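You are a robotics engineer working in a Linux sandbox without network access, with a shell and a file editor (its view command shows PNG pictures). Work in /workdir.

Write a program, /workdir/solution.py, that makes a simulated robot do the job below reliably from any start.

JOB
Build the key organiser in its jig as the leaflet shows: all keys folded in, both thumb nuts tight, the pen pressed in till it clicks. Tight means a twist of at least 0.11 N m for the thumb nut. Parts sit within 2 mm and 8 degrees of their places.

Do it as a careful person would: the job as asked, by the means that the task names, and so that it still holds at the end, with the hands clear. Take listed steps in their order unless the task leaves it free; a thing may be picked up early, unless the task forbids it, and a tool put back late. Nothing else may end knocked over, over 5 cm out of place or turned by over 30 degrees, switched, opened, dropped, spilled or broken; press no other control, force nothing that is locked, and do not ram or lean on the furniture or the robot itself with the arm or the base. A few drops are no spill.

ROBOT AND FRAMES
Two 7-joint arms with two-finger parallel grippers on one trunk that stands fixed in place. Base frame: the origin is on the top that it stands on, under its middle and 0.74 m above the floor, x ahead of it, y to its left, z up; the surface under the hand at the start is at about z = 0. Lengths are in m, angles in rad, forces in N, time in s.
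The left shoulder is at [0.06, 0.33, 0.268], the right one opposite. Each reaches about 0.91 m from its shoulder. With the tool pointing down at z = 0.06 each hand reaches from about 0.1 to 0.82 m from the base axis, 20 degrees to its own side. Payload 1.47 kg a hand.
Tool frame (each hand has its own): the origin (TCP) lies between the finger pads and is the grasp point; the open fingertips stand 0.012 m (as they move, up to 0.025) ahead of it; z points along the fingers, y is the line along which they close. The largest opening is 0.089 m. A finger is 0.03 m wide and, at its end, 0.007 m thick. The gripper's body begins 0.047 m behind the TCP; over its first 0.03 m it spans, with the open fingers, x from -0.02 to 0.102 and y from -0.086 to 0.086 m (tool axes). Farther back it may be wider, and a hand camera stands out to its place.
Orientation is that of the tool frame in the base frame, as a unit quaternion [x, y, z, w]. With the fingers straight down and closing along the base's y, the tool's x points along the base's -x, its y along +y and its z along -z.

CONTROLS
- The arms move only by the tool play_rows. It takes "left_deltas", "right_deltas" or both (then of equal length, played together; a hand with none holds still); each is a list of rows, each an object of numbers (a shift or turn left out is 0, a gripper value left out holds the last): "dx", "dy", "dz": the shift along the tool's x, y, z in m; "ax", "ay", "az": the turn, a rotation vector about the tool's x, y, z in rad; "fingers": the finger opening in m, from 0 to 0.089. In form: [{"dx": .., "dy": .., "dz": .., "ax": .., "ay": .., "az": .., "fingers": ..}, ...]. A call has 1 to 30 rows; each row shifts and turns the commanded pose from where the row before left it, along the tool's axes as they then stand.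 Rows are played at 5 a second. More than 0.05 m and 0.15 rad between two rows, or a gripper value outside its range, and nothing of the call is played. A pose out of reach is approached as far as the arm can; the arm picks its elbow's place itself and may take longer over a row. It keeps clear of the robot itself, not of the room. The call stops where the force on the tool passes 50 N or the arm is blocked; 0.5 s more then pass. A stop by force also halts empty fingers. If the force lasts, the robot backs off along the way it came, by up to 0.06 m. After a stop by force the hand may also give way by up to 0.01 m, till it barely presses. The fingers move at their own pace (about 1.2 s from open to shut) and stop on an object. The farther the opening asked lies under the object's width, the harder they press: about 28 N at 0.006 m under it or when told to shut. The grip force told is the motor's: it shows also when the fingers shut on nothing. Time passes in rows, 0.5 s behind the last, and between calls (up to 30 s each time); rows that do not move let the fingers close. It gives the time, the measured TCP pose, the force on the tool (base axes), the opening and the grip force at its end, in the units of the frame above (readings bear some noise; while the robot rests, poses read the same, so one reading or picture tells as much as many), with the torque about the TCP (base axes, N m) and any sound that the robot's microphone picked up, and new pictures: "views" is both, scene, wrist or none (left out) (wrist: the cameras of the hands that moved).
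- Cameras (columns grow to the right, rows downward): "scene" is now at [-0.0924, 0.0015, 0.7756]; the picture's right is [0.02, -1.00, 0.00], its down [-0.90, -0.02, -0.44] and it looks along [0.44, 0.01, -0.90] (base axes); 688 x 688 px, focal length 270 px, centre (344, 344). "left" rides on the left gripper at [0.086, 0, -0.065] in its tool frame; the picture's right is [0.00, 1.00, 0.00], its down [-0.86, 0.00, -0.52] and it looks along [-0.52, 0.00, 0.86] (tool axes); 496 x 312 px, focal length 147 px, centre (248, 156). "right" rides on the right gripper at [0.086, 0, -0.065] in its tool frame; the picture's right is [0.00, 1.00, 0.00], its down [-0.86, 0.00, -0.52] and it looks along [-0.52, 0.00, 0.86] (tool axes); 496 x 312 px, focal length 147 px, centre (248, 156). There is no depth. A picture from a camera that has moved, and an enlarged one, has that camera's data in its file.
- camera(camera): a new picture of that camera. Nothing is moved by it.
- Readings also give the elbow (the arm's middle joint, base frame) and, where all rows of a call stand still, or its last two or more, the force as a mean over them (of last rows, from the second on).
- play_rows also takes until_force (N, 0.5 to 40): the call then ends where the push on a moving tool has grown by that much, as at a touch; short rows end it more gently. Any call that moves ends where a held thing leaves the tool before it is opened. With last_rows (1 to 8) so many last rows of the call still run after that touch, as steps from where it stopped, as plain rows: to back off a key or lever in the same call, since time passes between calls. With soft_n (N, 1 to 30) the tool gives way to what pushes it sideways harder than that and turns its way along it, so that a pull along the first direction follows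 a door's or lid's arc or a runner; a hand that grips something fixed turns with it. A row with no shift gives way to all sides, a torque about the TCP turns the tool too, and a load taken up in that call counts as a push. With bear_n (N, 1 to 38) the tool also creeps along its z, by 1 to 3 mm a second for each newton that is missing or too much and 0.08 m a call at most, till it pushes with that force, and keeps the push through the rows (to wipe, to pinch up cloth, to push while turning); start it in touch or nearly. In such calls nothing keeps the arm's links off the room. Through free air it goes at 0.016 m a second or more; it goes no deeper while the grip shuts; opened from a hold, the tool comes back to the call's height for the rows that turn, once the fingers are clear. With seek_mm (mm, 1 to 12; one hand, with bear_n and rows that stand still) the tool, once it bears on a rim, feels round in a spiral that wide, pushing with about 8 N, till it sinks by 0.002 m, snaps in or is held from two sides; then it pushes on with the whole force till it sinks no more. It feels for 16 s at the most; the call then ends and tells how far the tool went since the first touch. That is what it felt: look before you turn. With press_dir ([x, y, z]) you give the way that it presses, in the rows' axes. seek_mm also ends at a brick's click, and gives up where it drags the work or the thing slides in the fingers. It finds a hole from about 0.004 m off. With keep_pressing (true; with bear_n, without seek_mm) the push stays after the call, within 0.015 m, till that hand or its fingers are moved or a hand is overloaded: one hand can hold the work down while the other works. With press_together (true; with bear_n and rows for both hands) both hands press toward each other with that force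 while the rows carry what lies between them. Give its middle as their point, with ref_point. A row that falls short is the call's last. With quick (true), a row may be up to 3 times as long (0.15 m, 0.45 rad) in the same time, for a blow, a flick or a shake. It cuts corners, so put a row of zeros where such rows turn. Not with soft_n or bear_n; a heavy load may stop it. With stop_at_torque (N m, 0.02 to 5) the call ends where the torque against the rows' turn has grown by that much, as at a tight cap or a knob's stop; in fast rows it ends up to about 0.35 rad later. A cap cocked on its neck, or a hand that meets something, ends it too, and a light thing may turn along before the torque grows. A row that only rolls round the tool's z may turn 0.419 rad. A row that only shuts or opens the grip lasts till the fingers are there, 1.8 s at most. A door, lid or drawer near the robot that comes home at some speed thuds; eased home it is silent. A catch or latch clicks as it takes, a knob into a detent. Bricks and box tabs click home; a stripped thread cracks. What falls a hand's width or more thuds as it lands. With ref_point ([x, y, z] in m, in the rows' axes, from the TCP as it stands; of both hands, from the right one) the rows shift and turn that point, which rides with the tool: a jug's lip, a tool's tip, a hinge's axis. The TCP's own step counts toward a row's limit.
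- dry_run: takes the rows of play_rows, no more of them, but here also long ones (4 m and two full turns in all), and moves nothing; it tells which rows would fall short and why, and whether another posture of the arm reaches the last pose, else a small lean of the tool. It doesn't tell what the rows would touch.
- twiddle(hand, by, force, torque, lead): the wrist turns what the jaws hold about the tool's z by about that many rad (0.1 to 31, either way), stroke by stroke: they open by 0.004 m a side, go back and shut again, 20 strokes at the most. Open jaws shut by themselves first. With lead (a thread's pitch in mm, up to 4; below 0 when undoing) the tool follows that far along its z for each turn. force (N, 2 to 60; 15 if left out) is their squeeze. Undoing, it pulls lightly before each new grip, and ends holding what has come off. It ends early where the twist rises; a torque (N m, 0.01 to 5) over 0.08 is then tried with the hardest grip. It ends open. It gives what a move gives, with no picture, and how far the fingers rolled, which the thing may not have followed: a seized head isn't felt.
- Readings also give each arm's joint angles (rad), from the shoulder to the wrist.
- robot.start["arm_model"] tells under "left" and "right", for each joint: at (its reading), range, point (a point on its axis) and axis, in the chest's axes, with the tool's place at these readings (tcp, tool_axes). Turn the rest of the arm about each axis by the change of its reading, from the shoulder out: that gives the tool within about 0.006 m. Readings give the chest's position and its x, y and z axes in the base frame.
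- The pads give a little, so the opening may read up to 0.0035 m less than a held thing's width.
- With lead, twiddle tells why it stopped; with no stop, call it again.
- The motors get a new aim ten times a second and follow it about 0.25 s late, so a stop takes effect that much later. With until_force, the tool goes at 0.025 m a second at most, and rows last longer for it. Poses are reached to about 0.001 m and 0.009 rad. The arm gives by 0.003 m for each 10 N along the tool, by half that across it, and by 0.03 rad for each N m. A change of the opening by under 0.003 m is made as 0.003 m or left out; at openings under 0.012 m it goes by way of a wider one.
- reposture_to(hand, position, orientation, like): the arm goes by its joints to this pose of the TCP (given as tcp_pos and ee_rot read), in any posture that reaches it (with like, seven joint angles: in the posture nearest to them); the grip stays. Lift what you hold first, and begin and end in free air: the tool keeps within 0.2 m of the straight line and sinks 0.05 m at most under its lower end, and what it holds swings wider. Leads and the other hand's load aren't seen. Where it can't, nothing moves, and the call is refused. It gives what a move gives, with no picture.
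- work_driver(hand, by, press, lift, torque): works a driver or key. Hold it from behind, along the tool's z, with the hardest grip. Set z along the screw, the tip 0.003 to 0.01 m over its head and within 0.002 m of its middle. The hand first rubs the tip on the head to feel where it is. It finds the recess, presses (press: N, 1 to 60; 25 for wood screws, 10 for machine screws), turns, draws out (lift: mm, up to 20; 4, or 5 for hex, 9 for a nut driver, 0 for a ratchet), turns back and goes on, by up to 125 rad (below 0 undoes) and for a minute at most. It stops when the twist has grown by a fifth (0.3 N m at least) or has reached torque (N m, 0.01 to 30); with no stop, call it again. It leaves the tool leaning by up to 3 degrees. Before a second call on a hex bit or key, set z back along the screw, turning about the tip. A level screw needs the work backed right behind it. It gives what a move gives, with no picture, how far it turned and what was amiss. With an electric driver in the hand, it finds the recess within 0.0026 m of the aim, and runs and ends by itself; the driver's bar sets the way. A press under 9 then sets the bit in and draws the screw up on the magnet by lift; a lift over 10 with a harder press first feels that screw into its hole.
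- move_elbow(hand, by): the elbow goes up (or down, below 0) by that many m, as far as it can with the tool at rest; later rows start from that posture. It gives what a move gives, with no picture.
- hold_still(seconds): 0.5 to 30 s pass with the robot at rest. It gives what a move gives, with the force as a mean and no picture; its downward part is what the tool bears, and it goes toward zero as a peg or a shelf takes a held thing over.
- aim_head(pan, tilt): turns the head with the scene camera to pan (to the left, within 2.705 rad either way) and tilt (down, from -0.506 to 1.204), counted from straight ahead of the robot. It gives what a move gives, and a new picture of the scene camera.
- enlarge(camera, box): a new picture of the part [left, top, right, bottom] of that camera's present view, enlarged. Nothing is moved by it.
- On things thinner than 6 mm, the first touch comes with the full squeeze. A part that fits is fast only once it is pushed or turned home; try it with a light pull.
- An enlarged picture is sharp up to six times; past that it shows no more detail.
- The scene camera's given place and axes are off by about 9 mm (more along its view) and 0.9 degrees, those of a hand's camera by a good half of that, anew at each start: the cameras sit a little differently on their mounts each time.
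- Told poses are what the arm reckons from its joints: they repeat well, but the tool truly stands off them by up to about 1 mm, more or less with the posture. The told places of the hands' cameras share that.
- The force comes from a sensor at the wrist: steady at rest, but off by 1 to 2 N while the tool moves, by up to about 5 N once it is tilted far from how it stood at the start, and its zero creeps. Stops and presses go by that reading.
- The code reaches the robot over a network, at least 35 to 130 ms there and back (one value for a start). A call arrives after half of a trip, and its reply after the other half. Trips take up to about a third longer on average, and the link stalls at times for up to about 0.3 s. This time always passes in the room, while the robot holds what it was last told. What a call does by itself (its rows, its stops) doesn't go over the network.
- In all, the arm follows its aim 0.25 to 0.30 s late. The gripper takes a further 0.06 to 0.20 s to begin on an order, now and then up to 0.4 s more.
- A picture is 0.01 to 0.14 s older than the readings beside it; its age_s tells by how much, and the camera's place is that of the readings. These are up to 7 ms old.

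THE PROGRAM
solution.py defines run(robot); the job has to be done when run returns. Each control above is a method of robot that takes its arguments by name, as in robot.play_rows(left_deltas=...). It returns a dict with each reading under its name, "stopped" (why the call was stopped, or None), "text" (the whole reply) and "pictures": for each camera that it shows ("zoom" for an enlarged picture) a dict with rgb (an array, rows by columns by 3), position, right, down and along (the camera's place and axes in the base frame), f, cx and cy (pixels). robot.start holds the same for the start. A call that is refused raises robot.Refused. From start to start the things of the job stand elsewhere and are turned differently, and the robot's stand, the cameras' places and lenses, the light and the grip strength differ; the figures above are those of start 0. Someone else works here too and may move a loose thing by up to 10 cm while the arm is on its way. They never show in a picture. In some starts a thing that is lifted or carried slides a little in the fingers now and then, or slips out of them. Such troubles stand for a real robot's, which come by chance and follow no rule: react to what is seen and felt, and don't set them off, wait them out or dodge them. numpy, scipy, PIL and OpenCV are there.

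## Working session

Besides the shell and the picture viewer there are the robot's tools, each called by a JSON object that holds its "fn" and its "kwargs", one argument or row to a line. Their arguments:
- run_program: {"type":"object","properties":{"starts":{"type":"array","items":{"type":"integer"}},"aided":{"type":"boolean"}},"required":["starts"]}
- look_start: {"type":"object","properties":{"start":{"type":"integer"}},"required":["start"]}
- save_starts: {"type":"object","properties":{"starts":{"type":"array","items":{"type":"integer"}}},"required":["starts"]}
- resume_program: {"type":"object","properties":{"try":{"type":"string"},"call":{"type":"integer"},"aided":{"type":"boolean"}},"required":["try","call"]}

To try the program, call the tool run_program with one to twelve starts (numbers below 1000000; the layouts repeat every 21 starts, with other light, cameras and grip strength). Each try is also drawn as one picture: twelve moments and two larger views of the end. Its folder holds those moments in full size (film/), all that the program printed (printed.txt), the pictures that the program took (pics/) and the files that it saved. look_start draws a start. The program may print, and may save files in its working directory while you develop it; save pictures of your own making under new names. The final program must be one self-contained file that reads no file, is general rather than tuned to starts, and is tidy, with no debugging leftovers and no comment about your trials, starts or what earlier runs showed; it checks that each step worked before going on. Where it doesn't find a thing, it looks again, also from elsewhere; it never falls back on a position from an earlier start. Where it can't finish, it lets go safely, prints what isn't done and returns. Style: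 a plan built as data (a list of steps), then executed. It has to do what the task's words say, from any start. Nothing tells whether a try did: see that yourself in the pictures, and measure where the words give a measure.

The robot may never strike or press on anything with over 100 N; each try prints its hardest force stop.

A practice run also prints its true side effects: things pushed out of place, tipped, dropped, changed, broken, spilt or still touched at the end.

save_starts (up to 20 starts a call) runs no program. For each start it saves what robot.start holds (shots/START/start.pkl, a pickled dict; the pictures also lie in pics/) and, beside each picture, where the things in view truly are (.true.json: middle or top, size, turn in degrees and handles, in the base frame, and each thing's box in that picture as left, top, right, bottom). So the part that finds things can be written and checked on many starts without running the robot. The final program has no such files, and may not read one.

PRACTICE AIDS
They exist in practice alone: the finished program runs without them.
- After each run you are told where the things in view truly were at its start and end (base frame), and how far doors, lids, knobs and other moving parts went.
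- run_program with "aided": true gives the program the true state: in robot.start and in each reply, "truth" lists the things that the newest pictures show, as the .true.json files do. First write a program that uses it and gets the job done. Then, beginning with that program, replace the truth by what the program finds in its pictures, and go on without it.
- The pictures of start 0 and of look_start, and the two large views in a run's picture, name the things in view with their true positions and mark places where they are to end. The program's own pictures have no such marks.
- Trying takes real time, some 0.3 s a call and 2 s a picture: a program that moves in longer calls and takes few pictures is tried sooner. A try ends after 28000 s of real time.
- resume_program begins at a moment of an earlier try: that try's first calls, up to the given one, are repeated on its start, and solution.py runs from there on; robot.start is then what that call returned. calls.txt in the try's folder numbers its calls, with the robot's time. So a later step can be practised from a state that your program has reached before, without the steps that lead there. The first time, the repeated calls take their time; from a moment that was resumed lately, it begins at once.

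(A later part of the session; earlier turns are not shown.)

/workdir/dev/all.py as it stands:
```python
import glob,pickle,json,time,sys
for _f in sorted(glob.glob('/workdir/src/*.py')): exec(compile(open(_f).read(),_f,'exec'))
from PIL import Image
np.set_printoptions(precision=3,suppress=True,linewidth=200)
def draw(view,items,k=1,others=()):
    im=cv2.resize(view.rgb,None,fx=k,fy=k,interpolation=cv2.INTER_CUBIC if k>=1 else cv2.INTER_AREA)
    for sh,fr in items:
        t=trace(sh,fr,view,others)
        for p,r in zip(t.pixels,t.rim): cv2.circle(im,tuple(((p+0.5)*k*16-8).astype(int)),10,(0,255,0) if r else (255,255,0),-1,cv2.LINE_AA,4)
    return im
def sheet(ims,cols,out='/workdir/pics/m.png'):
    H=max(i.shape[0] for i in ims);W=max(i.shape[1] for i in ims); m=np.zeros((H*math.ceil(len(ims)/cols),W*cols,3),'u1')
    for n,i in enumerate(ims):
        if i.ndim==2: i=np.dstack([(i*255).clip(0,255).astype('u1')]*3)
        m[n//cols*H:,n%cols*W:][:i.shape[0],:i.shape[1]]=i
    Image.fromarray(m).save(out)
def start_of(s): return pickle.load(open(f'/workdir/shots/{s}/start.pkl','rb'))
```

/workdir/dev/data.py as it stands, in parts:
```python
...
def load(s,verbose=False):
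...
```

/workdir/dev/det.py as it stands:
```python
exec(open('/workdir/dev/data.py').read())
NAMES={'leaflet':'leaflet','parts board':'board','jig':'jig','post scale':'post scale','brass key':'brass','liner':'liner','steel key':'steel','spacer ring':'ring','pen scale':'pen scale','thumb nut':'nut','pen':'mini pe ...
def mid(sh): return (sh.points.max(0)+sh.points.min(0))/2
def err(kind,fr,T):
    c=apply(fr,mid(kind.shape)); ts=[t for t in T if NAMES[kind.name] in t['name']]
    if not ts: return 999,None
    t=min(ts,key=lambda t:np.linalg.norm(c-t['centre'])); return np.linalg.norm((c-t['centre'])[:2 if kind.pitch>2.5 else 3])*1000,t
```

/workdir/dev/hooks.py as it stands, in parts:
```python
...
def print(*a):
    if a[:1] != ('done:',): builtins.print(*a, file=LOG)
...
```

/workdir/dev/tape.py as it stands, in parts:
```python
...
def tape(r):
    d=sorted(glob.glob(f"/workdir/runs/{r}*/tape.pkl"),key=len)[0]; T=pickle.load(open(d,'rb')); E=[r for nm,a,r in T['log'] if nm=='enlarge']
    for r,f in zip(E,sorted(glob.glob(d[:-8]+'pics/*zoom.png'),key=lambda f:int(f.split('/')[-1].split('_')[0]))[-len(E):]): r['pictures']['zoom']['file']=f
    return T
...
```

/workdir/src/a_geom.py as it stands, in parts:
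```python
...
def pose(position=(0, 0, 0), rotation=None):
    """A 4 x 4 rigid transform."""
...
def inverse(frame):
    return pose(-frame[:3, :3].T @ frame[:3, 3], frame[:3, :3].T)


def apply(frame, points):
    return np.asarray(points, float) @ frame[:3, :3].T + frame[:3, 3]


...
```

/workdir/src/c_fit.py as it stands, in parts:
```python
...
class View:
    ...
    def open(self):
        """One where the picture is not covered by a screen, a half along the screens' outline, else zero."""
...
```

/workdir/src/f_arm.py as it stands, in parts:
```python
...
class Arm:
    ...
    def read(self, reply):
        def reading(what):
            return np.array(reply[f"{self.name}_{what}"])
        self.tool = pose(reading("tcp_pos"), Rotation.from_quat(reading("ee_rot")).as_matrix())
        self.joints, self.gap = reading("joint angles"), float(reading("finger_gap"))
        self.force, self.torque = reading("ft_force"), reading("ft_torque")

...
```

```bash
cd /workdir && cat dev/kin.py dev/t_conf.py dev/mk_held.py dev/hooks.py; ls dev; ls runs | wc -l; ls runs | tail -30
```

```text
# kinematic stand-in for the robot: planning tests without pictures
exec(open('/workdir/dev/tape.py').read())
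import copy
def unpack(d):
    t=Thing(KINDS[d['kind']],d['frame'].copy(),d['merit']); t.seat=d['seat']
    if d['shape']: t.shape=dict(B=BRASS_BOARD,S=STEEL_BOARD)[d['shape']]
    return t
class Kin:
    class Refused(Exception): pass
    def __init__(s,start,reply=None):
        s.start=dict(start); s.start['pictures']={k:dict(p,rgb=np.zeros(p['rgb'] if isinstance(p['rgb'],tuple) else p['rgb'].shape,'u1')) for k,p in start['pictures'].items()}
        s.r=dict(reply or start); s.n=0; s.low=9
    def attach(s,b):
        s.b=b; s.arm={a.name:a for a in b.arms}
        for a in b.arms: a.read(s.r); a.aim=a.tool
    def put(s,h,tool,j):
        s.r=dict(s.r); s.r.update({h+'_tcp_pos':tool[:3,3].tolist(),h+'_ee_rot':quaternion(tool),h+'_joint angles':list(j),'stopped':None,'text':''}); s.n+=1; return s.r
    def reposture_to(s,hand,position,orientation,like): return s.put(hand,pose(position,Rotation.from_quat(orientation).as_matrix()),like)
    def walk(s,a):
        h='left' if 'left_deltas' in a else 'right'; arm=s.arm[h]; t=pose(s.r[h+'_tcp_pos'],Rotation.from_quat(s.r[h+'_ee_rot']).as_matrix()); j=np.array([s.r[h+'_joint angles']]); ok=True; gap=None
        for row in a[h+'_deltas']:
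            t=t@pose([row.get(c,0) for c in('dx','dy','dz')],turn([row.get(c,0) for c in('ax','ay','az')],1)); gap=row.get('fingers',gap)
        j,re=arm.chain.solve(t[None],j)
        return h,t,j[0],bool(re[0]),gap
    def dry_run(s,**a): return dict(text='' if s.walk(a)[3] else 'short')
    def play_rows(s,**a):
        h,t,j,ok,gap=s.walk(a)
        if not ok: s.short=getattr(s,'short',0)+1
        r=s.put(h,t,j)
        if gap is not None: r[h+'_finger_gap']=gap or getattr(s,'width',0)
        return r
    def hold_still(s,**a): return dict(s.r,stopped=None)
def builder_at(T,step,call=None):
    st=[x for x in T['states'] if x['step']==step][0]; call=call or st['call']
    reply=next(r for nm,a,r in T['log'][:call][::-1] if nm not in('enlarge','dry_run') and not isinstance(r,str))
    k=Kin(T['start'],reply); b=Builder(k,PLAN); k.attach(b); c=b.scene
    for a,m in zip(c.arms,st['mounts']): a.mount=m
    c.jig,c.base,c.mover.sides=unpack(st['jig']),st['base'],st['sides']
    c.boards,c.loose,c.built,c.mover.standing=([unpack(d) for d in st[x]] for x in('boards','loose','built','standing'))
    for bd in c.boards: c.homes.update(dict.fromkeys(BRASS_SET if bd.shape is BRASS_BOARD else STEEL_SET,bd))
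    for t in c.built: c.wanted[t.kind]-=1
    return b,k
def brief(t): return f'{t.kind.name[:7]} {t.merit:.2f} {(t.centre * 1000).round().astype(int).tolist()} t{tilt_of(t.frame) / DEG:.0f} y{yaw_of(t.frame)/DEG:.0f}'
def why(b,arm,chain):
    goals=np.array([chain]); out=[]
    for tw in TWISTS:
        j=arm.chain.seeds(goals[:,0],tw); row=[]
        for s in range(len(chain)):
            j,re=arm.chain.solve(goals[:,s],j); row.append((int(re[0]),(b.mover.rooms(arm,j)[0,1:]*1000).round().tolist()))
        out.append(row[-1])
    return out
# regression of close looks: python3 dev/t_conf.py "thumb nut,pen" [part/of]
exec(open('/workdir/dev/kin.py').read())
names=sys.argv[1].split(','); part,of=map(int,(sys.argv[2] if len(sys.argv)>2 else '0/1').split('/'))
E={n:[] for n in names}
for d in sorted(glob.glob('/workdir/runs/02[5-9]_start*/tape.pkl'))[part::of]:
    run=d.split('/')[-2]; T=tape(run+'/' if 0 else run[:]) if 0 else None
    T=pickle.load(open(d,'rb')); Z_=[r for nm,a,r in T['log'] if nm=='enlarge']
    for r,f in zip(Z_,sorted(glob.glob(d[:-8]+'pics/*zoom.png'),key=lambda f:int(f.split('/')[-1].split('_')[0]))[-len(Z_):]): r['pictures']['zoom']['file']=f
    C=[v for v in T['views'] if v['why']=='confirm']
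    for a in range(0,len(C)-1,2):
        th=unpack(C[a]['thing'])
        if th.kind.name not in names: continue
        views=[mkview(T,e) for e in C[a:a+2]]
        others=[(t.shape,t.frame) for t in map(unpack,C[a]['loose']) if t.merit>LIKELY and not np.allclose(t.frame,th.frame)]
        truth=[e for c in C[a:a+2] for e in T['log'][c['call']-1][2].get('truth',[]) if {'pen':'mini pen','post scale':'post scale'}.get(th.kind.name,th.kind.name.split()[0]) in e['name'] and (th.kind.name!='pen scale' or 'scale' in e['name'])]
        t=min(truth,key=lambda e:np.linalg.norm(th.centre-e['centre']),default=None)
        real=t is not None and np.linalg.norm(th.centre-t['centre'])<.015
        t0=time.time(); seen=confirmed(th,views,others); t0=time.time()-t0
        s=support(th.shape,seen.frame,views,others)[0]
        if real:
            e=(seen.centre-t['centre'])*1000; tt=min(t['tilt'],180-t['tilt']) if th.kind.reversible else t['tilt']; dt=abs(tilt_of(seen.frame)/DEG-tt)
            E[th.kind.name].append([*np.abs(e),dt,seen.merit,s,t0])
            if np.abs(e[:2]).max()>2 or abs(e[2])>2.6 or dt>7 or seen.merit<CONFIRMED+.05: print(' ',run,C[a]['call'],brief(seen),f'sup {s:.2f}',e.round(1),'true tilt',t['tilt'])
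        else: print('  ghost',run,C[a]['call'],brief(seen),f'sup {s:.2f}')
for n in names: print(n,len(E[n]),np.median(E[n],0).round(2),'min',np.min(E[n],0)[4:6].round(2))
# collects in-hand views with the true centre: python3 dev/mk_held.py
exec(open('/workdir/dev/kin.py').read())
out=[]
for d in sorted(glob.glob('/workdir/runs/0[23]?_start*/tape.pkl')):
    run=d.split('/')[-2]
    if run<'025': continue
    T=tape(run)
    for n,e in enumerate(T['views']):
        if e['why']!='present': continue
        k=KINDS[e['held']]; est=apply(e['tool']@e['grip'],k.shape.middle)
        tr=[t for t in T['log'][e['call']-1][2].get('truth',[]) if {'pen':'mini pen','post scale':'post scale','pen scale':'pen scale'}.get(k.name,k.name.split()[0]) in t['name']]
        t=min(tr,key=lambda t:np.linalg.norm(est-t['centre']),default=None)
        if t is None: continue
        err=e['tool'][:3,:3].T@(est-t['centre'])*1000
        out.append((run,n,e['call'],k.name,err,t['tilt'],tilt_of(e['tool']@e['grip'])/DEG))
pickle.dump(out,open('/tmp/held.pkl','wb'))
for k in KINDS:
    E=np.array([o[4] for o in out if o[3]==k])
    if len(E): print(k,len(E),'mean',E.mean(0).round(2),'rms',E.std(0).round(2))
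for o in out:
    if np.abs(o[4]).max()>2 or abs(o[5]-o[6])>5: print(o[0],o[2],o[3],o[4].round(1),o[5],round(o[6]))
# dev only: records every reply, can replay a recording, prints diagnostics
import pickle, time, traceback, os, zlib
np.set_printoptions(precision=2, suppress=True, linewidth=200)
REPLAY = None  # (path, number of calls)
import faulthandler, builtins
LOG = open('log.txt', 'w', buffering=1); faulthandler.enable(LOG)
def print(*a):
    if a[:1] != ('done:',): builtins.print(*a, file=LOG)
U6 = np.array([MM] * 3 + [DEG] * 3)
class Tape:
    def __init__(s, robot, old=None, upto=0):
        s.robot, s.log, s.old, s.upto = robot, [], old, upto
        s.Refused = robot.Refused
        s.start = old['start'] if old else robot.start
        s.truth = []
    def __getattr__(s, name):
        def f(**a):
            n = len(s.log)
            if s.old and n < s.upto:
                nm, _, r = s.old['log'][n]
                if nm != name: raise SystemExit(f'replay differs at call {n + 1}: {nm} vs {name}')
            else:
                try: r = getattr(s.robot, name)(**a)
                except s.Refused as e: r = str(e)
            s.log.append((name, a, r))
            if isinstance(r, str): print(f'  #{n + 1} {name} refused: {r[:200]}'); raise s.Refused(r)
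            if r.get('truth'): s.truth = r['truth']
            if r.get('stopped') and 'until_force' not in a: print(f'  #{n + 1} {name} stopped: {r["stopped"][:110]}')
            if name == 'twiddle': print(f'  #{n + 1} twiddle', {k: v for k, v in a.items() if k != 'hand'}, r['time_s'], np.array(r[a['hand'] + '_tcp_pos']) * 1000, r[a['hand'] + '_ft_force'], r[a['hand'] + '_ft_torque'], r[a['hand'] + '_finger_gap'], [l[:230] for l in r['text'].split('\n') if not l.startswith(('left_', 'right_', 'chest', 'head', 'time_s', 'truth'))])
            if name not in ('dry_run', 'twiddle', 'enlarge'):
                odd = [l[:200] for l in r['text'].split('\n') if not l.startswith(('left_', 'right_', 'chest', 'head', 'time_s', 'truth', 'stopped', 'left joints', 'right joints'))]
                odd = [l for l in odd if not l.startswith(('stopped in row', 'hardest press', 'stops so far'))]
                if odd: print(f'  #{n + 1} {name} says', odd)
            return r
        return f
TAPE = None
def wrap(cls, name, after):
    f = getattr(cls, name)
    def g(*a, **k):
        r = f(*a, **k); after(r, *a, **k); return r
    setattr(cls, name, g)
def no(): return f' #{len(TAPE.log)}'
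def brief(t): return f'{t.kind.name[:7]} {t.merit:.2f} {(t.centre * 1000).round().astype(int).tolist()} t{tilt_of(t.frame) / DEG:.0f}'
def near_truth(t):
    ts = [e for e in TAPE.truth if t.kind.name.split()[0] in e['name']]
    e = min(ts, key=lambda e: np.linalg.norm(t.centre - e['centre']), default=None)
    return '' if e is None else f"err {(t.centre - e['centre']) / MM} t{e['tilt']} y{e['yaw']}"
wrap(Scene, 'find_fixtures', lambda r, s: print(no(), 'fixtures', [brief(t) for t in [s.jig] + s.boards + s.mover.standing]))
wrap(Scene, 'take_stock', lambda r, s, c, kinds, v: print(no(), 'stock', [brief(t) for t in s.loose if t.kind in kinds]))
wrap(Scene, 'confirm', lambda r, s, arm, t: print(no(), 'confirm', arm.name, brief(t), round(yaw_of(t.frame) / DEG), near_truth(t)))
wrap(Builder, 'go_over', lambda r, s, *a: print(no(), 'over', r[0].name, {FIT: 'fit', PASS: 'pass', LAY: 'lay'}[r[1].use], f'cost {r[1].cost:.1f} w{r[1].hold.width / MM:.0f} lean{math.acos(min(1, -r[1].tool[2, 2])) / DEG:.0f}', 'floor' * bool(r[1].on_floor), r[0].joints))
wrap(Builder, 'close_on', lambda r, s, arm, t, o: print(no(), f'closed gap {arm.gap / MM:.1f} bite {bite(o.hold) / MM:.1f} grip-plan', (offset_of(t.grip, inverse(o.hold.tool)) / U6)[:3]))
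def _lies(r, t, seat):
    f = __import__('sys')._getframe(2)
    if 'merits' in f.f_locals: print(no(), 'lies', r, np.round(f.f_locals['merits'], 2), offset_of(t.kind.tidy(t.frame), t.kind.tidy(seat)) / U6)
_la = lies_at
def lies_at(t, seat):
    r = _la(t, seat); _lies(r, t, seat); return r
wrap(Scene, 'is_seated', lambda r, s, t, v: print(no(), 'seated', r, near_truth(t)))
wrap(Scene, 'unbook', lambda r, s, t, seen: print(no(), 'unbooked', brief(seen), near_truth(seen)))
wrap(Arm, 'bear', lambda r, arm, f, gap=None, **o: gap is None and print(no(), 'bore', f, o, arm.tool[:3, 3] / MM, arm.force, arm.held and near_truth(arm.held)))
wrap(Builder, 'lay_down', lambda r, s, arm: print(no(), 'laid', brief(s.scene.loose[-1])))
wrap(Builder, 'hand_over', lambda r, s, arm: print(no(), 'handed over'))
_sh = Builder.sight_held
def sight_held(s, arm, view):
    before = arm.held.grip; _sh(s, arm, view)
    print(no(), 'held', offset_of(arm.held.grip, before) / U6, f'{support(arm.held.shape, arm.held.frame, [view])[0]:.2f} gap {arm.gap / MM:.1f}', near_truth(arm.held))
Builder.sight_held = sight_held
_sj = Scene.sight_jig
def sight_jig(s, view):
    before = s.jig.frame; r = _sj(s, view)
    print(no(), 'jig', r, offset_of(s.jig.frame, before) / U6, f'z{s.jig.frame[2, 3] / MM:.1f} sup {support(JIG, s.jig.frame, [view], s.screens())[0]:.2f}',
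          *(('posts', (inverse(s.jig.frame) @ s.base)[:2, 3] / MM, round(yaw_of(inverse(s.jig.frame) @ s.base) / DEG, 2)) if s.built and r else ()))
    return r
Scene.sight_jig = sight_jig
wrap(Builder, 'lower', lambda r, s, arm, step, *a: print(no(), f'lowered to {r:.1f} of {step.entry:.1f} F', arm.force, 'off', (inverse(s.scene.base @ step.seat) @ arm.held.frame)[:2, 3] / MM, f't={TAPE.log[-1][2]["time_s"]}', near_truth(arm.held)))
KINDS = {k.name: k for k in (A_LEAFLET, A_BOARD, A_JIG) + BRASS_SET + STEEL_SET}
STATES = []
def pack(t): return dict(kind=t.kind.name, frame=t.frame, merit=t.merit, seat=getattr(t, 'seat', None), shape='B' if t.shape is BRASS_BOARD else 'S' if t.shape is STEEL_BOARD else None)
def unpack(d):
    t = Thing(KINDS[d['kind']], d['frame'], d['merit']); t.seat = d['seat']
    if d['shape']: t.shape = dict(B=BRASS_BOARD, S=STEEL_BOARD)[d['shape']]
    return t
_do = Builder.do
def do(s, step):
    c = s.scene; n = next(i for i, e in enumerate(PLAN) if e is step)
    if n < SKIP[0]: return True
    print('STEP', n)
    STATES.append(dict(step=n, call=len(TAPE.log) + SKIP[1], mounts=[a.mount for a in s.arms], aims=[a.aim for a in s.arms], jig=pack(c.jig), base=c.base, sides=s.mover.sides,
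                       **{k: [pack(t) for t in v] for k, v in dict(boards=c.boards, loose=c.loose, built=c.built, standing=s.mover.standing).items()}))
    return _do(s, step)
Builder.do = do
SKIP = [0, 0]
def restore(c, st):
    for a, m, aim in zip(c.arms, st['mounts'], st['aims']): a.mount, a.aim = m, aim; a.read(TAPE.robot.start)
    c.jig, c.base, c.mover.sides = unpack(st['jig']), st['base'], st['sides']
    c.boards, c.loose, c.built, c.mover.standing = ([unpack(d) for d in st[k]] for k in ('boards', 'loose', 'built', 'standing'))
    for b in c.boards: c.homes.update(dict.fromkeys(BRASS_SET if b.shape is BRASS_BOARD else STEEL_SET, b))
    for t in c.built: c.wanted[t.kind] -= 1
VIEWS = []; BUILDER = []
wrap(Builder, '__init__', lambda r, s, *a: BUILDER.append(s))
def _rec(v, arm, *a):
    h, c = arm.held, BUILDER[0].scene; f = __import__('sys')._getframe(2)
    VIEWS.append(dict(call=len(TAPE.log), arm=arm.name, gap=arm.gap, why=f.f_code.co_name, held=h and h.kind.name, grip=h and h.grip.copy(), built=[(t.kind.name, t.seat) for t in c.built],
                      jig=c.jig and c.jig.frame.copy(), base=c.base, focal=v.focal, centre=v.centre + .5, tool=v.tool, thing=pack(f.f_locals['thing']) if f.f_locals.get('thing') else None, loose=[pack(t) for t in c.loose]))
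wrap(Arm, 'snap', _rec)
RESUME = None
_run = run
def run(robot):
    global TAPE
    TAPE = Tape(robot)
    if RESUME:
        TAPE.start, st = pickle.loads(zlib.decompress(RESUME))
        for p in TAPE.start['pictures'].values(): p['rgb'] = np.zeros(p['rgb'], 'u1')
        SKIP[:] = st['step'], st['call']; Scene.survey = lambda c: restore(c, st)
    t = time.process_time()
    try: _run(TAPE)
    except BaseException: print(traceback.format_exc()[-1500:])
    finally:
        builtins.print('END', *open('log.txt').read().splitlines()[-1:])
        print('rss', __import__('resource').getrusage(0).ru_maxrss >> 10, 'calls', len(TAPE.log), 'cpu', round(time.process_time() - t), 'time', next((r['time_s'] for _, _, r in TAPE.log[::-1] if 'time_s' in r and not isinstance(r, str)), 0))
        for nm, a, r in TAPE.log:
            if nm == 'enlarge' and not isinstance(r, str): r['pictures']['zoom']['rgb'] = None
        start = dict(TAPE.start); start['pictures'] = {k: dict(p, rgb=p['rgb'].shape) for k, p in start['pictures'].items()}
        pickle.dump(dict(start=start, log=TAPE.log, states=STATES, views=VIEWS, mounts={a.name: a.mount for a in BUILDER[0].arms}), open('tape.pkl', 'wb'))
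all.py
ba.py
build.py
data.py
det.py
hooks.py
kin.py
lg
lib0.py
m1.py
m2.py
m3.py
meas.py
mk_held.py
mont.py
p_base.py
p_floor.py
p_survey.py
probe.py
rect0.py
replay.py
sub.py
t_all.py
t_conf.py
t_low.py
t_pen.py
tape.py
86
026_start2
026_start4
026_start5
026_start7
026_start8
026_start9
027_start0
027_start1
027_start10
027_start13
027_start14
027_start15
027_start2
027_start7
028_start1
028_start11
028_start13
028_start15
028_start16
028_start17
028_start18
028_start19
029_start21
029_start23
029_start24
029_start25
029_start26
029_start27
029_start28
029_start29
```

```bash
cd /workdir && cat dev/t_pen.py dev/tape.py; ls -lt pics | head -5; cat src/a_geom.py | sed -n 95,256p
```

```text
exec(open('/workdir/dev/det.py').read())
K={k.name:k for k in BRASS_SET+STEEL_SET}[sys.argv[1]]
for s in (list(map(int,sys.argv[2:])) or sorted(DIRS)):
    O,B,T=load(s); t=[t for t in T if NAMES[K.name] in t['name']][0]
    pair=min((B[:2],B[2:]),key=lambda p:np.linalg.norm((p[0].tool[:2,3]+p[1].tool[:2,3])/2-t['centre'][:2]))
    c=(pair[0].tool[:3,3]+pair[1].tool[:3,3])/2; t0=time.time()
    R=spot(K,pair,c,FIELD)
    print(s,'true',t['tilt'],t['yaw'],t['centre'][2],[(round(r.merit,2),((r.centre-t['centre'])*1000).round(1).tolist(),round(tilt_of(r.frame)/DEG),round(yaw_of(r.frame)/DEG),*([round(K.hallmark(r.frame,pair,()),2)] if K.hallmark else [])) for r in R[:2]],round(time.time()-t0,1))
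exec(open('/workdir/dev/all.py').read())
def tape(r):
    d=sorted(glob.glob(f"/workdir/runs/{r}*/tape.pkl"),key=len)[0]; T=pickle.load(open(d,'rb')); E=[r for nm,a,r in T['log'] if nm=='enlarge']
    for r,f in zip(E,sorted(glob.glob(d[:-8]+'pics/*zoom.png'),key=lambda f:int(f.split('/')[-1].split('_')[0]))[-len(E):]): r['pictures']['zoom']['file']=f
    return T
def show(T,a,b,h=None,n=260):
    for i in range(a-1,min(b,len(T['log']))):
        nm,ar,r=T['log'][i]
        if isinstance(r,str): print(i+1,nm,'REFUSED',r[:n]); continue
        if nm in('enlarge','dry_run'): continue
        k=h or ('left' if 'left_deltas' in ar or ar.get('hand')=='left' else 'right')
        rows=ar.get(k+'_deltas',[])
        print(i+1,nm,k[0],len(rows),{a:b for a,b in ar.items() if 'deltas' not in a and a not in('hand','position','orientation','like')},r['time_s'],np.array(r[k+'_tcp_pos'])*1000,'F',r[k+'_ft_force'],'T',r[k+'_ft_torque'],'g',round(r[k+'_finger_gap']*1000,1),(r['stopped'] or '')[:n])
def pics(T,idx,k=1): return [cv2.resize(T['log'][i-1][2]['pictures']['zoom']['rgb'],None,fx=k,fy=k,interpolation=cv2.INTER_AREA) for i in idx]
def aims(T):
    """yields call number, hand, rows, args, aim, tool, reply"""
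    aim={}; last={}
    for i,(nm,ar,r) in enumerate(T['log']):
        if isinstance(r,str) or nm in('enlarge','dry_run'): continue
        for k in ('left','right'):
            tool=pose(r[k+'_tcp_pos'],Rotation.from_quat(r[k+'_ee_rot']).as_matrix())
            if nm=='reposture_to' and ar['hand']==k: aim[k]=pose(ar['position'],Rotation.from_quat(ar['orientation']).as_matrix())
            elif k+'_deltas' in ar and k in aim:
                for row in ar[k+'_deltas']: aim[k]=aim[k]@pose([row.get(c,0) for c in('dx','dy','dz')],turn([row.get(c,0) for c in('ax','ay','az')],1))
            else: continue
            yield i+1,k,nm,ar,aim[k],tool,r
            if r['stopped']: aim[k]=tool
def snap_at(T,n):
    """the joined picture whose last tile is call n"""
    log=T['log']; i=n-1; idx=[]
    while log[i][0]=='enlarge': idx.insert(0,i); i-=1
    boxes=np.array([log[i][1]['box'] for i in idx]); cols=len(set(boxes[:,0]))
    ims=[np.array(Image.open(log[i][2]['pictures']['zoom']['file']).convert('RGB')) for i in idx]
    return np.vstack([np.hstack(ims[k:k+cols]) for k in range(0,len(ims),cols)])
def fit(im,w=620): return cv2.resize(im,None,fx=w/im.shape[1],fy=w/im.shape[1],interpolation=cv2.INTER_AREA)
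KINDS={k.name:k for k in (A_LEAFLET,A_BOARD,A_JIG)+BRASS_SET+STEEL_SET}
U6=np.array([MM]*3+[DEG]*3)
def views_of_run(r):
    V=pickle.load(open(f'/workdir/runs/{r}/views.pkl','rb'))
    for e in V:
        v=View(e['rgb'],e['camera'],e['focal'],e['centre'],[(s,e['tool']) for s in (fingers(e['gap']),linkage(e['gap']),PALM)]); v.tool=e['tool']; e['view']=v
    return V
def mkview(T,e):
    v=View(snap_at(T,e['call']),e['tool']@T['mounts'][e['arm']],e['focal'],e['centre'],[(s,e['tool']) for s in (fingers(e['gap']),linkage(e['gap']),PALM)]); v.tool=e['tool']; return v
def crop(view,items,k=2,m=30,others=()):
    p=view.project(np.vstack([apply(f,s.points) for s,f in items[:1]]))[0]; a=((p.min(0)-m).clip(0)*k).astype(int); b=((p.max(0)+m)*k).astype(int)
    return draw(view,items,k,others)[a[1]:b[1],a[0]:b[0]]
total 2356
-rw-r--r-- 1 agent agent 1360752 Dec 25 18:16 m.png
-rw-r--r-- 1 agent agent 1045527 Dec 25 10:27 m2.png


# ---------------------------------------------------------------- shapes (given in mm)

def circle(radius, x=0.0, sides=24):
    angles = np.arange(sides) * 2 * math.pi / sides
    return np.c_[x + radius * np.cos(angles), radius * np.sin(angles)]


def oblong(length, width, radius=0.0, x=0.0, y=0.0, steps=4):
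    """A rectangle, its corners rounded by radius."""
    corners = []
    for quarter, (sx, sy) in enumerate(((1, 1), (-1, 1), (-1, -1), (1, -1))):
        for angle in np.linspace(0, math.pi / 2, steps + 1 if radius else 1) + quarter * math.pi / 2:
            corners.append((x + sx * (length / 2 - radius) + radius * math.cos(angle),
                            y + sy * (width / 2 - radius) + radius * math.sin(angle)))
    corners = np.array(corners)
    return corners[np.linalg.norm(corners - np.roll(corners, 1, 0), axis=1) > 1e-6]


def hull_planes(points):
    return np.unique(ConvexHull(points).equations.round(7), axis=0)


class Shape:
    """Convex solids for sight lines and clearances, and points on the edges that a picture shows."""

    def __init__(self, spacing=2.0):
        self.spacing = spacing * MM
        self.solids, self.corners, self.wells = [], [], []
        self.edges = np.zeros((0, 16))

    def solid(self, points):
        points = np.asarray(points, float) * MM
        self.solids.append(hull_planes(points))
        self.corners.append(points)
        return self

    def block(self, outline, low, high):
        """An upright solid whose edges are not looked for."""
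        return self.solid([(x, y, z) for x, y in outline for z in (low, high)])

    def prism(self, outline, low, high, paint=1):
        return self.loft([np.c_[outline, np.full(len(outline), z)] for z in (low, high)], paint)

    def loft(self, rings, paint=1):
        """A solid through rings of points that run anticlockwise about the way from the first to the last."""
        self.solid(np.vstack(rings))
        self._trace(np.array(rings) * MM, paint, -1)
        return self

    def well(self, outline, low, high, through=True):
        """A hole or a pocket in the solid that was added last."""
        rings = np.array([np.c_[outline, np.full(len(outline), z)] for z in (low, high)]) * MM
        self.wells.append((hull_planes(rings.reshape(-1, 3)), low * MM, high * MM, through))
        self._trace(rings, 0, len(self.wells) - 1)
        return self

    def _trace(self, rings, paint, well):
        along = np.roll(rings, -1, 1) - rings
        walls = unit(np.cross(along[:-1], rings[1:] - rings[:-1])) * (-1 if well >= 0 else 1)
        cap = np.tile(unit(np.cross(rings[0], along[0]).sum(0)), (1, rings.shape[1], 1))
        faces = np.concatenate([-cap, walls, cap])
        for k, ring in enumerate(rings):
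            lengths = np.linalg.norm(along[k], axis=1)
            marks = np.r_[0, np.cumsum(lengths)]
            count = max(int(marks[-1] / self.spacing), 16 if marks[-1] > 10 * MM else 4)
            for at in (np.arange(count) + 0.37) * marks[-1] / count:
                i = np.searchsorted(marks, at) - 1
                self._edge(ring[i] + along[k, i] * (at - marks[i]) / lengths[i], along[k, i],
                           faces[k, i], faces[k + 1, i], paint, well)
        for k in range(len(rings) - 1 if well < 0 else 0):
            for i, rise in enumerate(rings[k + 1] - rings[k]):
                count = int(np.linalg.norm(rise) / self.spacing)
                for share in (np.arange(count) + 0.5) / max(count, 1):
                    self._edge(rings[k, i] + rise * share, rise, walls[k, i - 1], walls[k, i], paint, well)

    def _edge(self, point, tangent, face_a, face_b, paint, well):
        sharp = face_a @ face_b < 0.5
        row = np.r_[point, unit(tangent), face_a, face_b, sharp, paint, len(self.solids) - 1, well]
        self.edges = np.vstack([self.edges, row])

    def join(self, other, frame):
        """Adds another shape that stands at frame, which may be turned only about z."""
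        back = inverse(frame)
        edges = other.edges.copy()
        edges[:, :12] = (edges[:, :12].reshape(-1, 4, 3) @ frame[:3, :3].T).reshape(-1, 12)
        edges[:, :3] += frame[:3, 3]
        edges[:, 14] += len(self.solids)
        edges[:, 15] += (edges[:, 15] >= 0) * len(self.wells)
        self.edges = np.vstack([self.edges, edges])
        self.solids += [planes @ back for planes in other.solids]
        self.corners += [apply(frame, points) for points in other.corners]
        self.wells += [(planes @ back, low + frame[2, 3], high + frame[2, 3], through)
                       for planes, low, high, through in other.wells]
        return self

    def only(self, wanted):
        """Keeps just the edge points for which wanted, given their places in mm, is true."""
        self.edges = self.edges[wanted(*self.edges[:, :3].T / MM)]
        return self

    @property
    def points(self):
        return np.vstack(self.corners)

    @property
    def middle(self):
        return (self.points.min(0) + self.points.max(0)) / 2

    @cached_property
    def skin(self):
        """Points along the edges of the solids, some millimetres apart."""
        points = []
        for corners in self.corners:
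            hull = ConvexHull(corners)
            for face, (simplex, neighbours) in enumerate(zip(hull.simplices, hull.neighbors)):
                for k, neighbour in enumerate(neighbours):
                    if face < neighbour and hull.equations[face, :3] @ hull.equations[neighbour, :3] < 0.8:
                        a, b = corners[np.delete(simplex, k)]
                        points.append(np.linspace(a, b, int(np.linalg.norm(b - a) / (4 * MM)) + 2))
        points = np.vstack(points)
        return points[np.unique((points / (1.5 * MM)).round(), axis=0, return_index=True)[1]]

    def distance(self, points):
        """A lower bound of the points' distances from the shape; below zero inside it."""
        return np.min([(points @ planes[:, :3].T + planes[:, 3]).max(-1) for planes in self.solids], axis=0)

    def hides(self, points, eye, owners=None):
        """Which of the points lie behind the shape as seen from eye, all in the shape's own frame."""
        hidden = np.zeros(len(points), bool)
        for index, planes in enumerate(self.solids):
            start = points @ planes[:, :3].T + planes[:, 3] + 0.1 * MM
            rate = planes[:, :3] @ eye + planes[:, 3] - start
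            crossing = -start / np.where(np.abs(rate) < 1e-12, 1e-12, rate)
            behind = np.where(rate < 0, crossing, 0).max(1).clip(0) < np.where(rate >= 0, crossing, 1).min(1)
            hidden |= behind if owners is None else behind & (owners != index)
        return hidden

    def outline(self, eye):
        """Indices of the edge points that face eye, and which of them lie on the silhouette."""
        points, sight = self.edges[:, :3], eye - self.edges[:, :3]
        front_a = (self.edges[:, 6:9] * sight).sum(1) > 0
        front_b = (self.edges[:, 9:12] * sight).sum(1) > 0
        rim = front_a != front_b
        seen = rim | (front_a & (self.edges[:, 12] > 0))
        for index, (planes, low, high, through) in enumerate(self.wells):
            mine = np.flatnonzero(self.edges[:, 15] == index)
            mouth = high if eye[2] > high else low
            deep = np.abs(points[mine, 2] - mouth) > 1e-6
            leave = points[mine] + sight[mine] * ((mouth - points[mine, 2]) / sight[mine, 2])[:, None]
            clear = (leave @ planes[:, :3].T + planes[:, 3]).max(1) < 1e-6
            seen[mine] = (~deep | clear) & (eye[2] > high or (through and eye[2] < low))
            if through and (leave[deep] @ planes[:, :3].T + planes[:, 3]).max(1).min() < 1e-6:
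                reach = points[mine] + sight[mine] * ((low + high - mouth - points[mine, 2]) / sight[mine, 2])[:, None]
                rim[mine] &= (reach @ planes[:, :3].T + planes[:, 3]).max(1) < 1e-6
            else:
                rim[mine] = False
        seen = np.flatnonzero(seen)
        if len(self.solids) > 1:
            seen = seen[~self.hides(points[seen], eye, self.edges[seen, 14])]
        return seen, rim[seen]
```

View /workdir/pics/m.png

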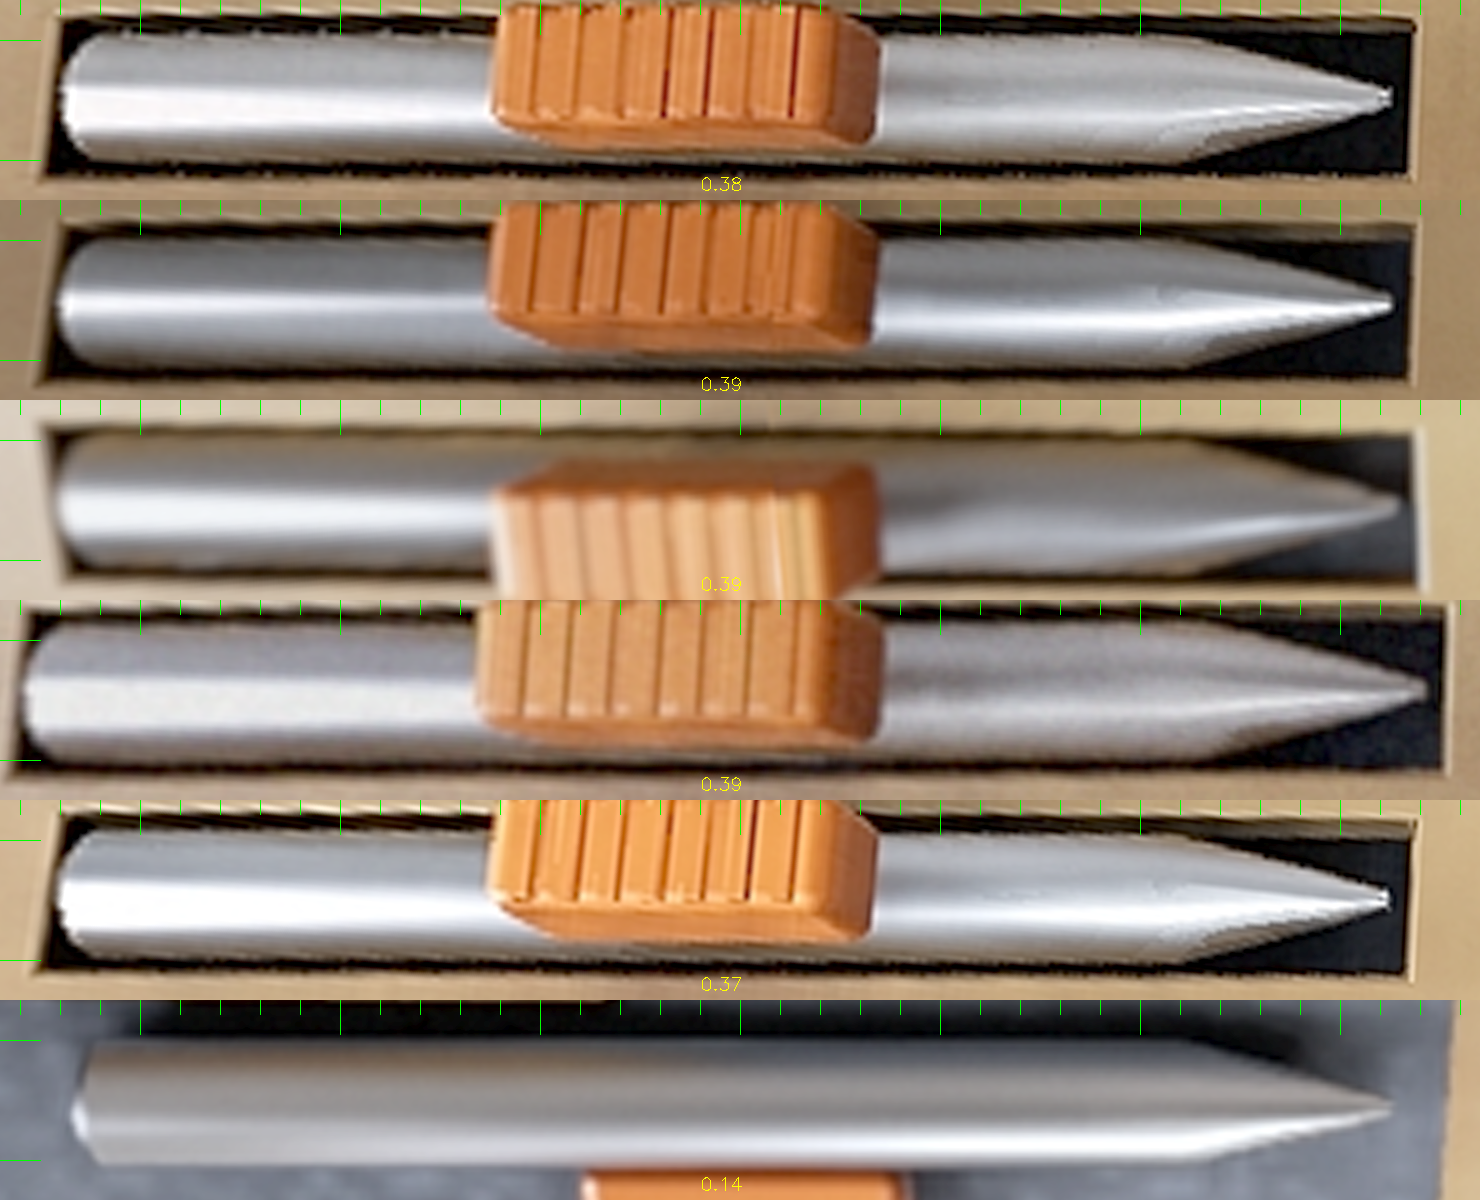

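```bash
cd /workdir && export OMP_NUM_THREADS=1 && cat > /tmp/p1.py <<'EOF'
exec(open('/workdir/dev/kin.py').read())
for d in sorted(glob.glob('/workdir/runs/02[3-9]_start*/tape.pkl')):
    run=d.split('/')[-2]
    T=pickle.load(open(d,'rb')); L=T['log']
    for e in T.get('views',[]):
        if e['why']!='present' or e['held']!='pen': continue
        tr=L[e['call']-1][2].get('truth',[])
        p=[t for t in tr if 'mini pen' in t['name']]; s=[t for t in tr if 'pen scale' in t['name']]
        if not p or not s: print(run,'no truth',[t['name'] for t in tr]); continue
        p,s=p[0],s[0]
        k=next((i for i in range(e['call'],len(L)) if L[i][0]=='play_rows' and 'until_force' in L[i][1]),None)
        if k is None: continue
        def tool(r): return pose(r[e['arm']+'_tcp_pos'],Rotation.from_quat(r[e['arm']+'_ee_rot']).as_matrix())
        t1=tool(L[k][2]); c=apply(t1@inverse(e['tool']),np.array(p['centre']))
        ax=(t1@e['grip'])[:3,:3]
        off=(c-s['centre'])@ax*1000
        t2=tool(L[k+1][2]); c2=apply(t2@inverse(e['tool']),np.array(p['centre'])); off2=(c2-s['centre'])@ax*1000
        print(run,e['call'],'touch',off.round(1),'after',off2.round(1),L[k+1][2].get('heard'),'tipdir',(e['grip'][:3,0]).round(2),'tilt',p['tilt'],p['size'])
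EOF
python3 /tmp/p1.py
```

```text
024_start18 52 touch [-2.8  0.4  9.1] after [-1.1  0.5  5.4] snap tipdir [-1. -0.  0.] tilt 0 [0.062, 0.006, 0.013]
025_start3 468 touch [-0.7 -1.   7.5] after [-3.2 -0.9  5.4] snap tipdir [-1. -0. -0.] tilt 0 [0.062, 0.006, 0.013]
025_start6 447 touch [-0.3  0.   8.3] after [0.  0.8 6.3] None tipdir [-1. -0. -0.] tilt 1 [0.062, 0.006, 0.013]
026_start11 499 touch [-3.   0.3  9.2] after [-0.9  0.8  6.5] None tipdir [-1. -0. -0.] tilt 2 [0.062, 0.006, 0.013]
026_start12 438 touch [-3.1  0.1  9.3] after [-1.6  1.1  4.6] snap tipdir [-1. -0. -0.] tilt 2 [0.062, 0.006, 0.013]
026_start4 589 touch [-3.3 -0.5  9.8] after [-0.6 -1.1  6.5] None tipdir [-1. -0.  0.] tilt 1 [0.062, 0.006, 0.013]
026_start5 429 touch [-2.4  0.6  8.5] after [-1.5  1.   4.3] snap tipdir [ 1.   -0.    0.01] tilt 2 [0.062, 0.006, 0.013]
026_start8 417 touch [-2.  -0.1  9.9] after [-1.8  0.2  5.5] snap tipdir [1. 0. 0.] tilt 0 [0.062, 0.006, 0.013]
026_start9 498 touch [-0.3 -0.1  8.7] after [-1.3 -1.   5.6] snap tipdir [ 1. -0.  0.] tilt 1 [0.062, 0.006, 0.013]
027_start0 444 touch [-2.4  1.   7.2] after [-1.5 -0.1  5.1] snap tipdir [ 1. -0.  0.] tilt 1 [0.062, 0.006, 0.013]
027_start10 500 touch [1.6 0.2 7.3] after [-0.4 -1.8  6.6] None tipdir [ 1.    0.   -0.01] tilt 5 [0.062, 0.006, 0.013]
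027_start14 468 touch [-0.9 -0.1  6.9] after [-0.6 -0.3  4.4] snap tipdir [1. 0. 0.] tilt 2 [0.062, 0.006, 0.013]
027_start2 594 touch [-0.2 -0.3  7.2] after [-1.5 -0.4  5.3] snap tipdir [ 1. -0. -0.] tilt 1 [0.062, 0.006, 0.013]
027_start7 414 touch [-2.9  0.2  9.2] after [-1.8 -0.1  4. ] snap tipdir [-1. -0. -0.] tilt 1 [0.062, 0.006, 0.013]
028_start1 442 touch [-6.6  0.5  9. ] after [-1.8  0.5  5.3] snap tipdir [-1.   -0.01 -0.  ] tilt 3 [0.062, 0.006, 0.013]
028_start11 586 touch [0.  0.9 7.2] after [-0.8  0.8  5.1] snap tipdir [ 1. -0. -0.] tilt 0 [0.062, 0.006, 0.013]
028_start13 442 touch [-0.5  1.   7.1] after [0.2 0.1 4. ] None tipdir [-1. -0.  0.] tilt 2 [0.062, 0.006, 0.013]
028_start15 739 touch [-0.  -1.   7.7] after [-0.6 -0.7  4.7] snap tipdir [-1. -0.  0.] tilt 5 [0.062, 0.006, 0.013]
028_start16 438 touch [-0.4 -0.2  7.6] after [-2.2 -0.3  6.1] None tipdir [-1.  0.  0.] tilt 2 [0.062, 0.006, 0.013]
028_start17 415 touch [-4.1  1.1  8.6] after [-2.2  1.   4. ] snap tipdir [ 1. -0.  0.] tilt 0 [0.062, 0.006, 0.013]
028_start18 467 touch [-0.1 -0.1  7.2] after [-1.1 -0.2  5.3] snap tipdir [1. 0. 0.] tilt 1 [0.062, 0.006, 0.013]
028_start19 447 touch [-2.   0.7  9.3] after [-0.8  0.1  4.5] snap tipdir [-1.   -0.01 -0.  ] tilt 7 [0.062, 0.006, 0.013]
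029_start21 443 touch [-3.4 -0.2  8.3] after [-1.4  0.7  5. ] None tipdir [ 1. -0. -0.] tilt 2 [0.062, 0.006, 0.013]
029_start23 570 touch [-1.4 -0.2  6.7] after [-2.6 -0.4  5. ] snap tipdir [ 1.   -0.01 -0.  ] tilt 1 [0.062, 0.006, 0.013]
029_start24 423 touch [-1.9  0.5 10. ] after [-2.  -0.2  4.3] snap tipdir [1. 0. 0.] tilt 4 [0.062, 0.006, 0.013]
029_start25 524 touch [-4.1 -1.   9.7] after [-2.1 -0.6  5.8] snap tipdir [-1.  0.  0.] tilt 1 [0.062, 0.006, 0.013]
029_start26 492 touch [-4.3 -0.3  9.6] after [-2.5 -0.2  4.4] snap tipdir [ 1. -0. -0.] tilt 2 [0.062, 0.006, 0.013]
029_start27 508 touch [-6.   0.   8.3] after [-3.6  1.7  6.9] None tipdir [-1.  0. -0.] tilt 2 [0.062, 0.006, 0.013]
029_start28 434 touch [-1.9  0.1  6.6] after [-0.9  0.4  3.7] snap tipdir [-1. -0.  0.] tilt 3 [0.062, 0.006, 0.013]
```

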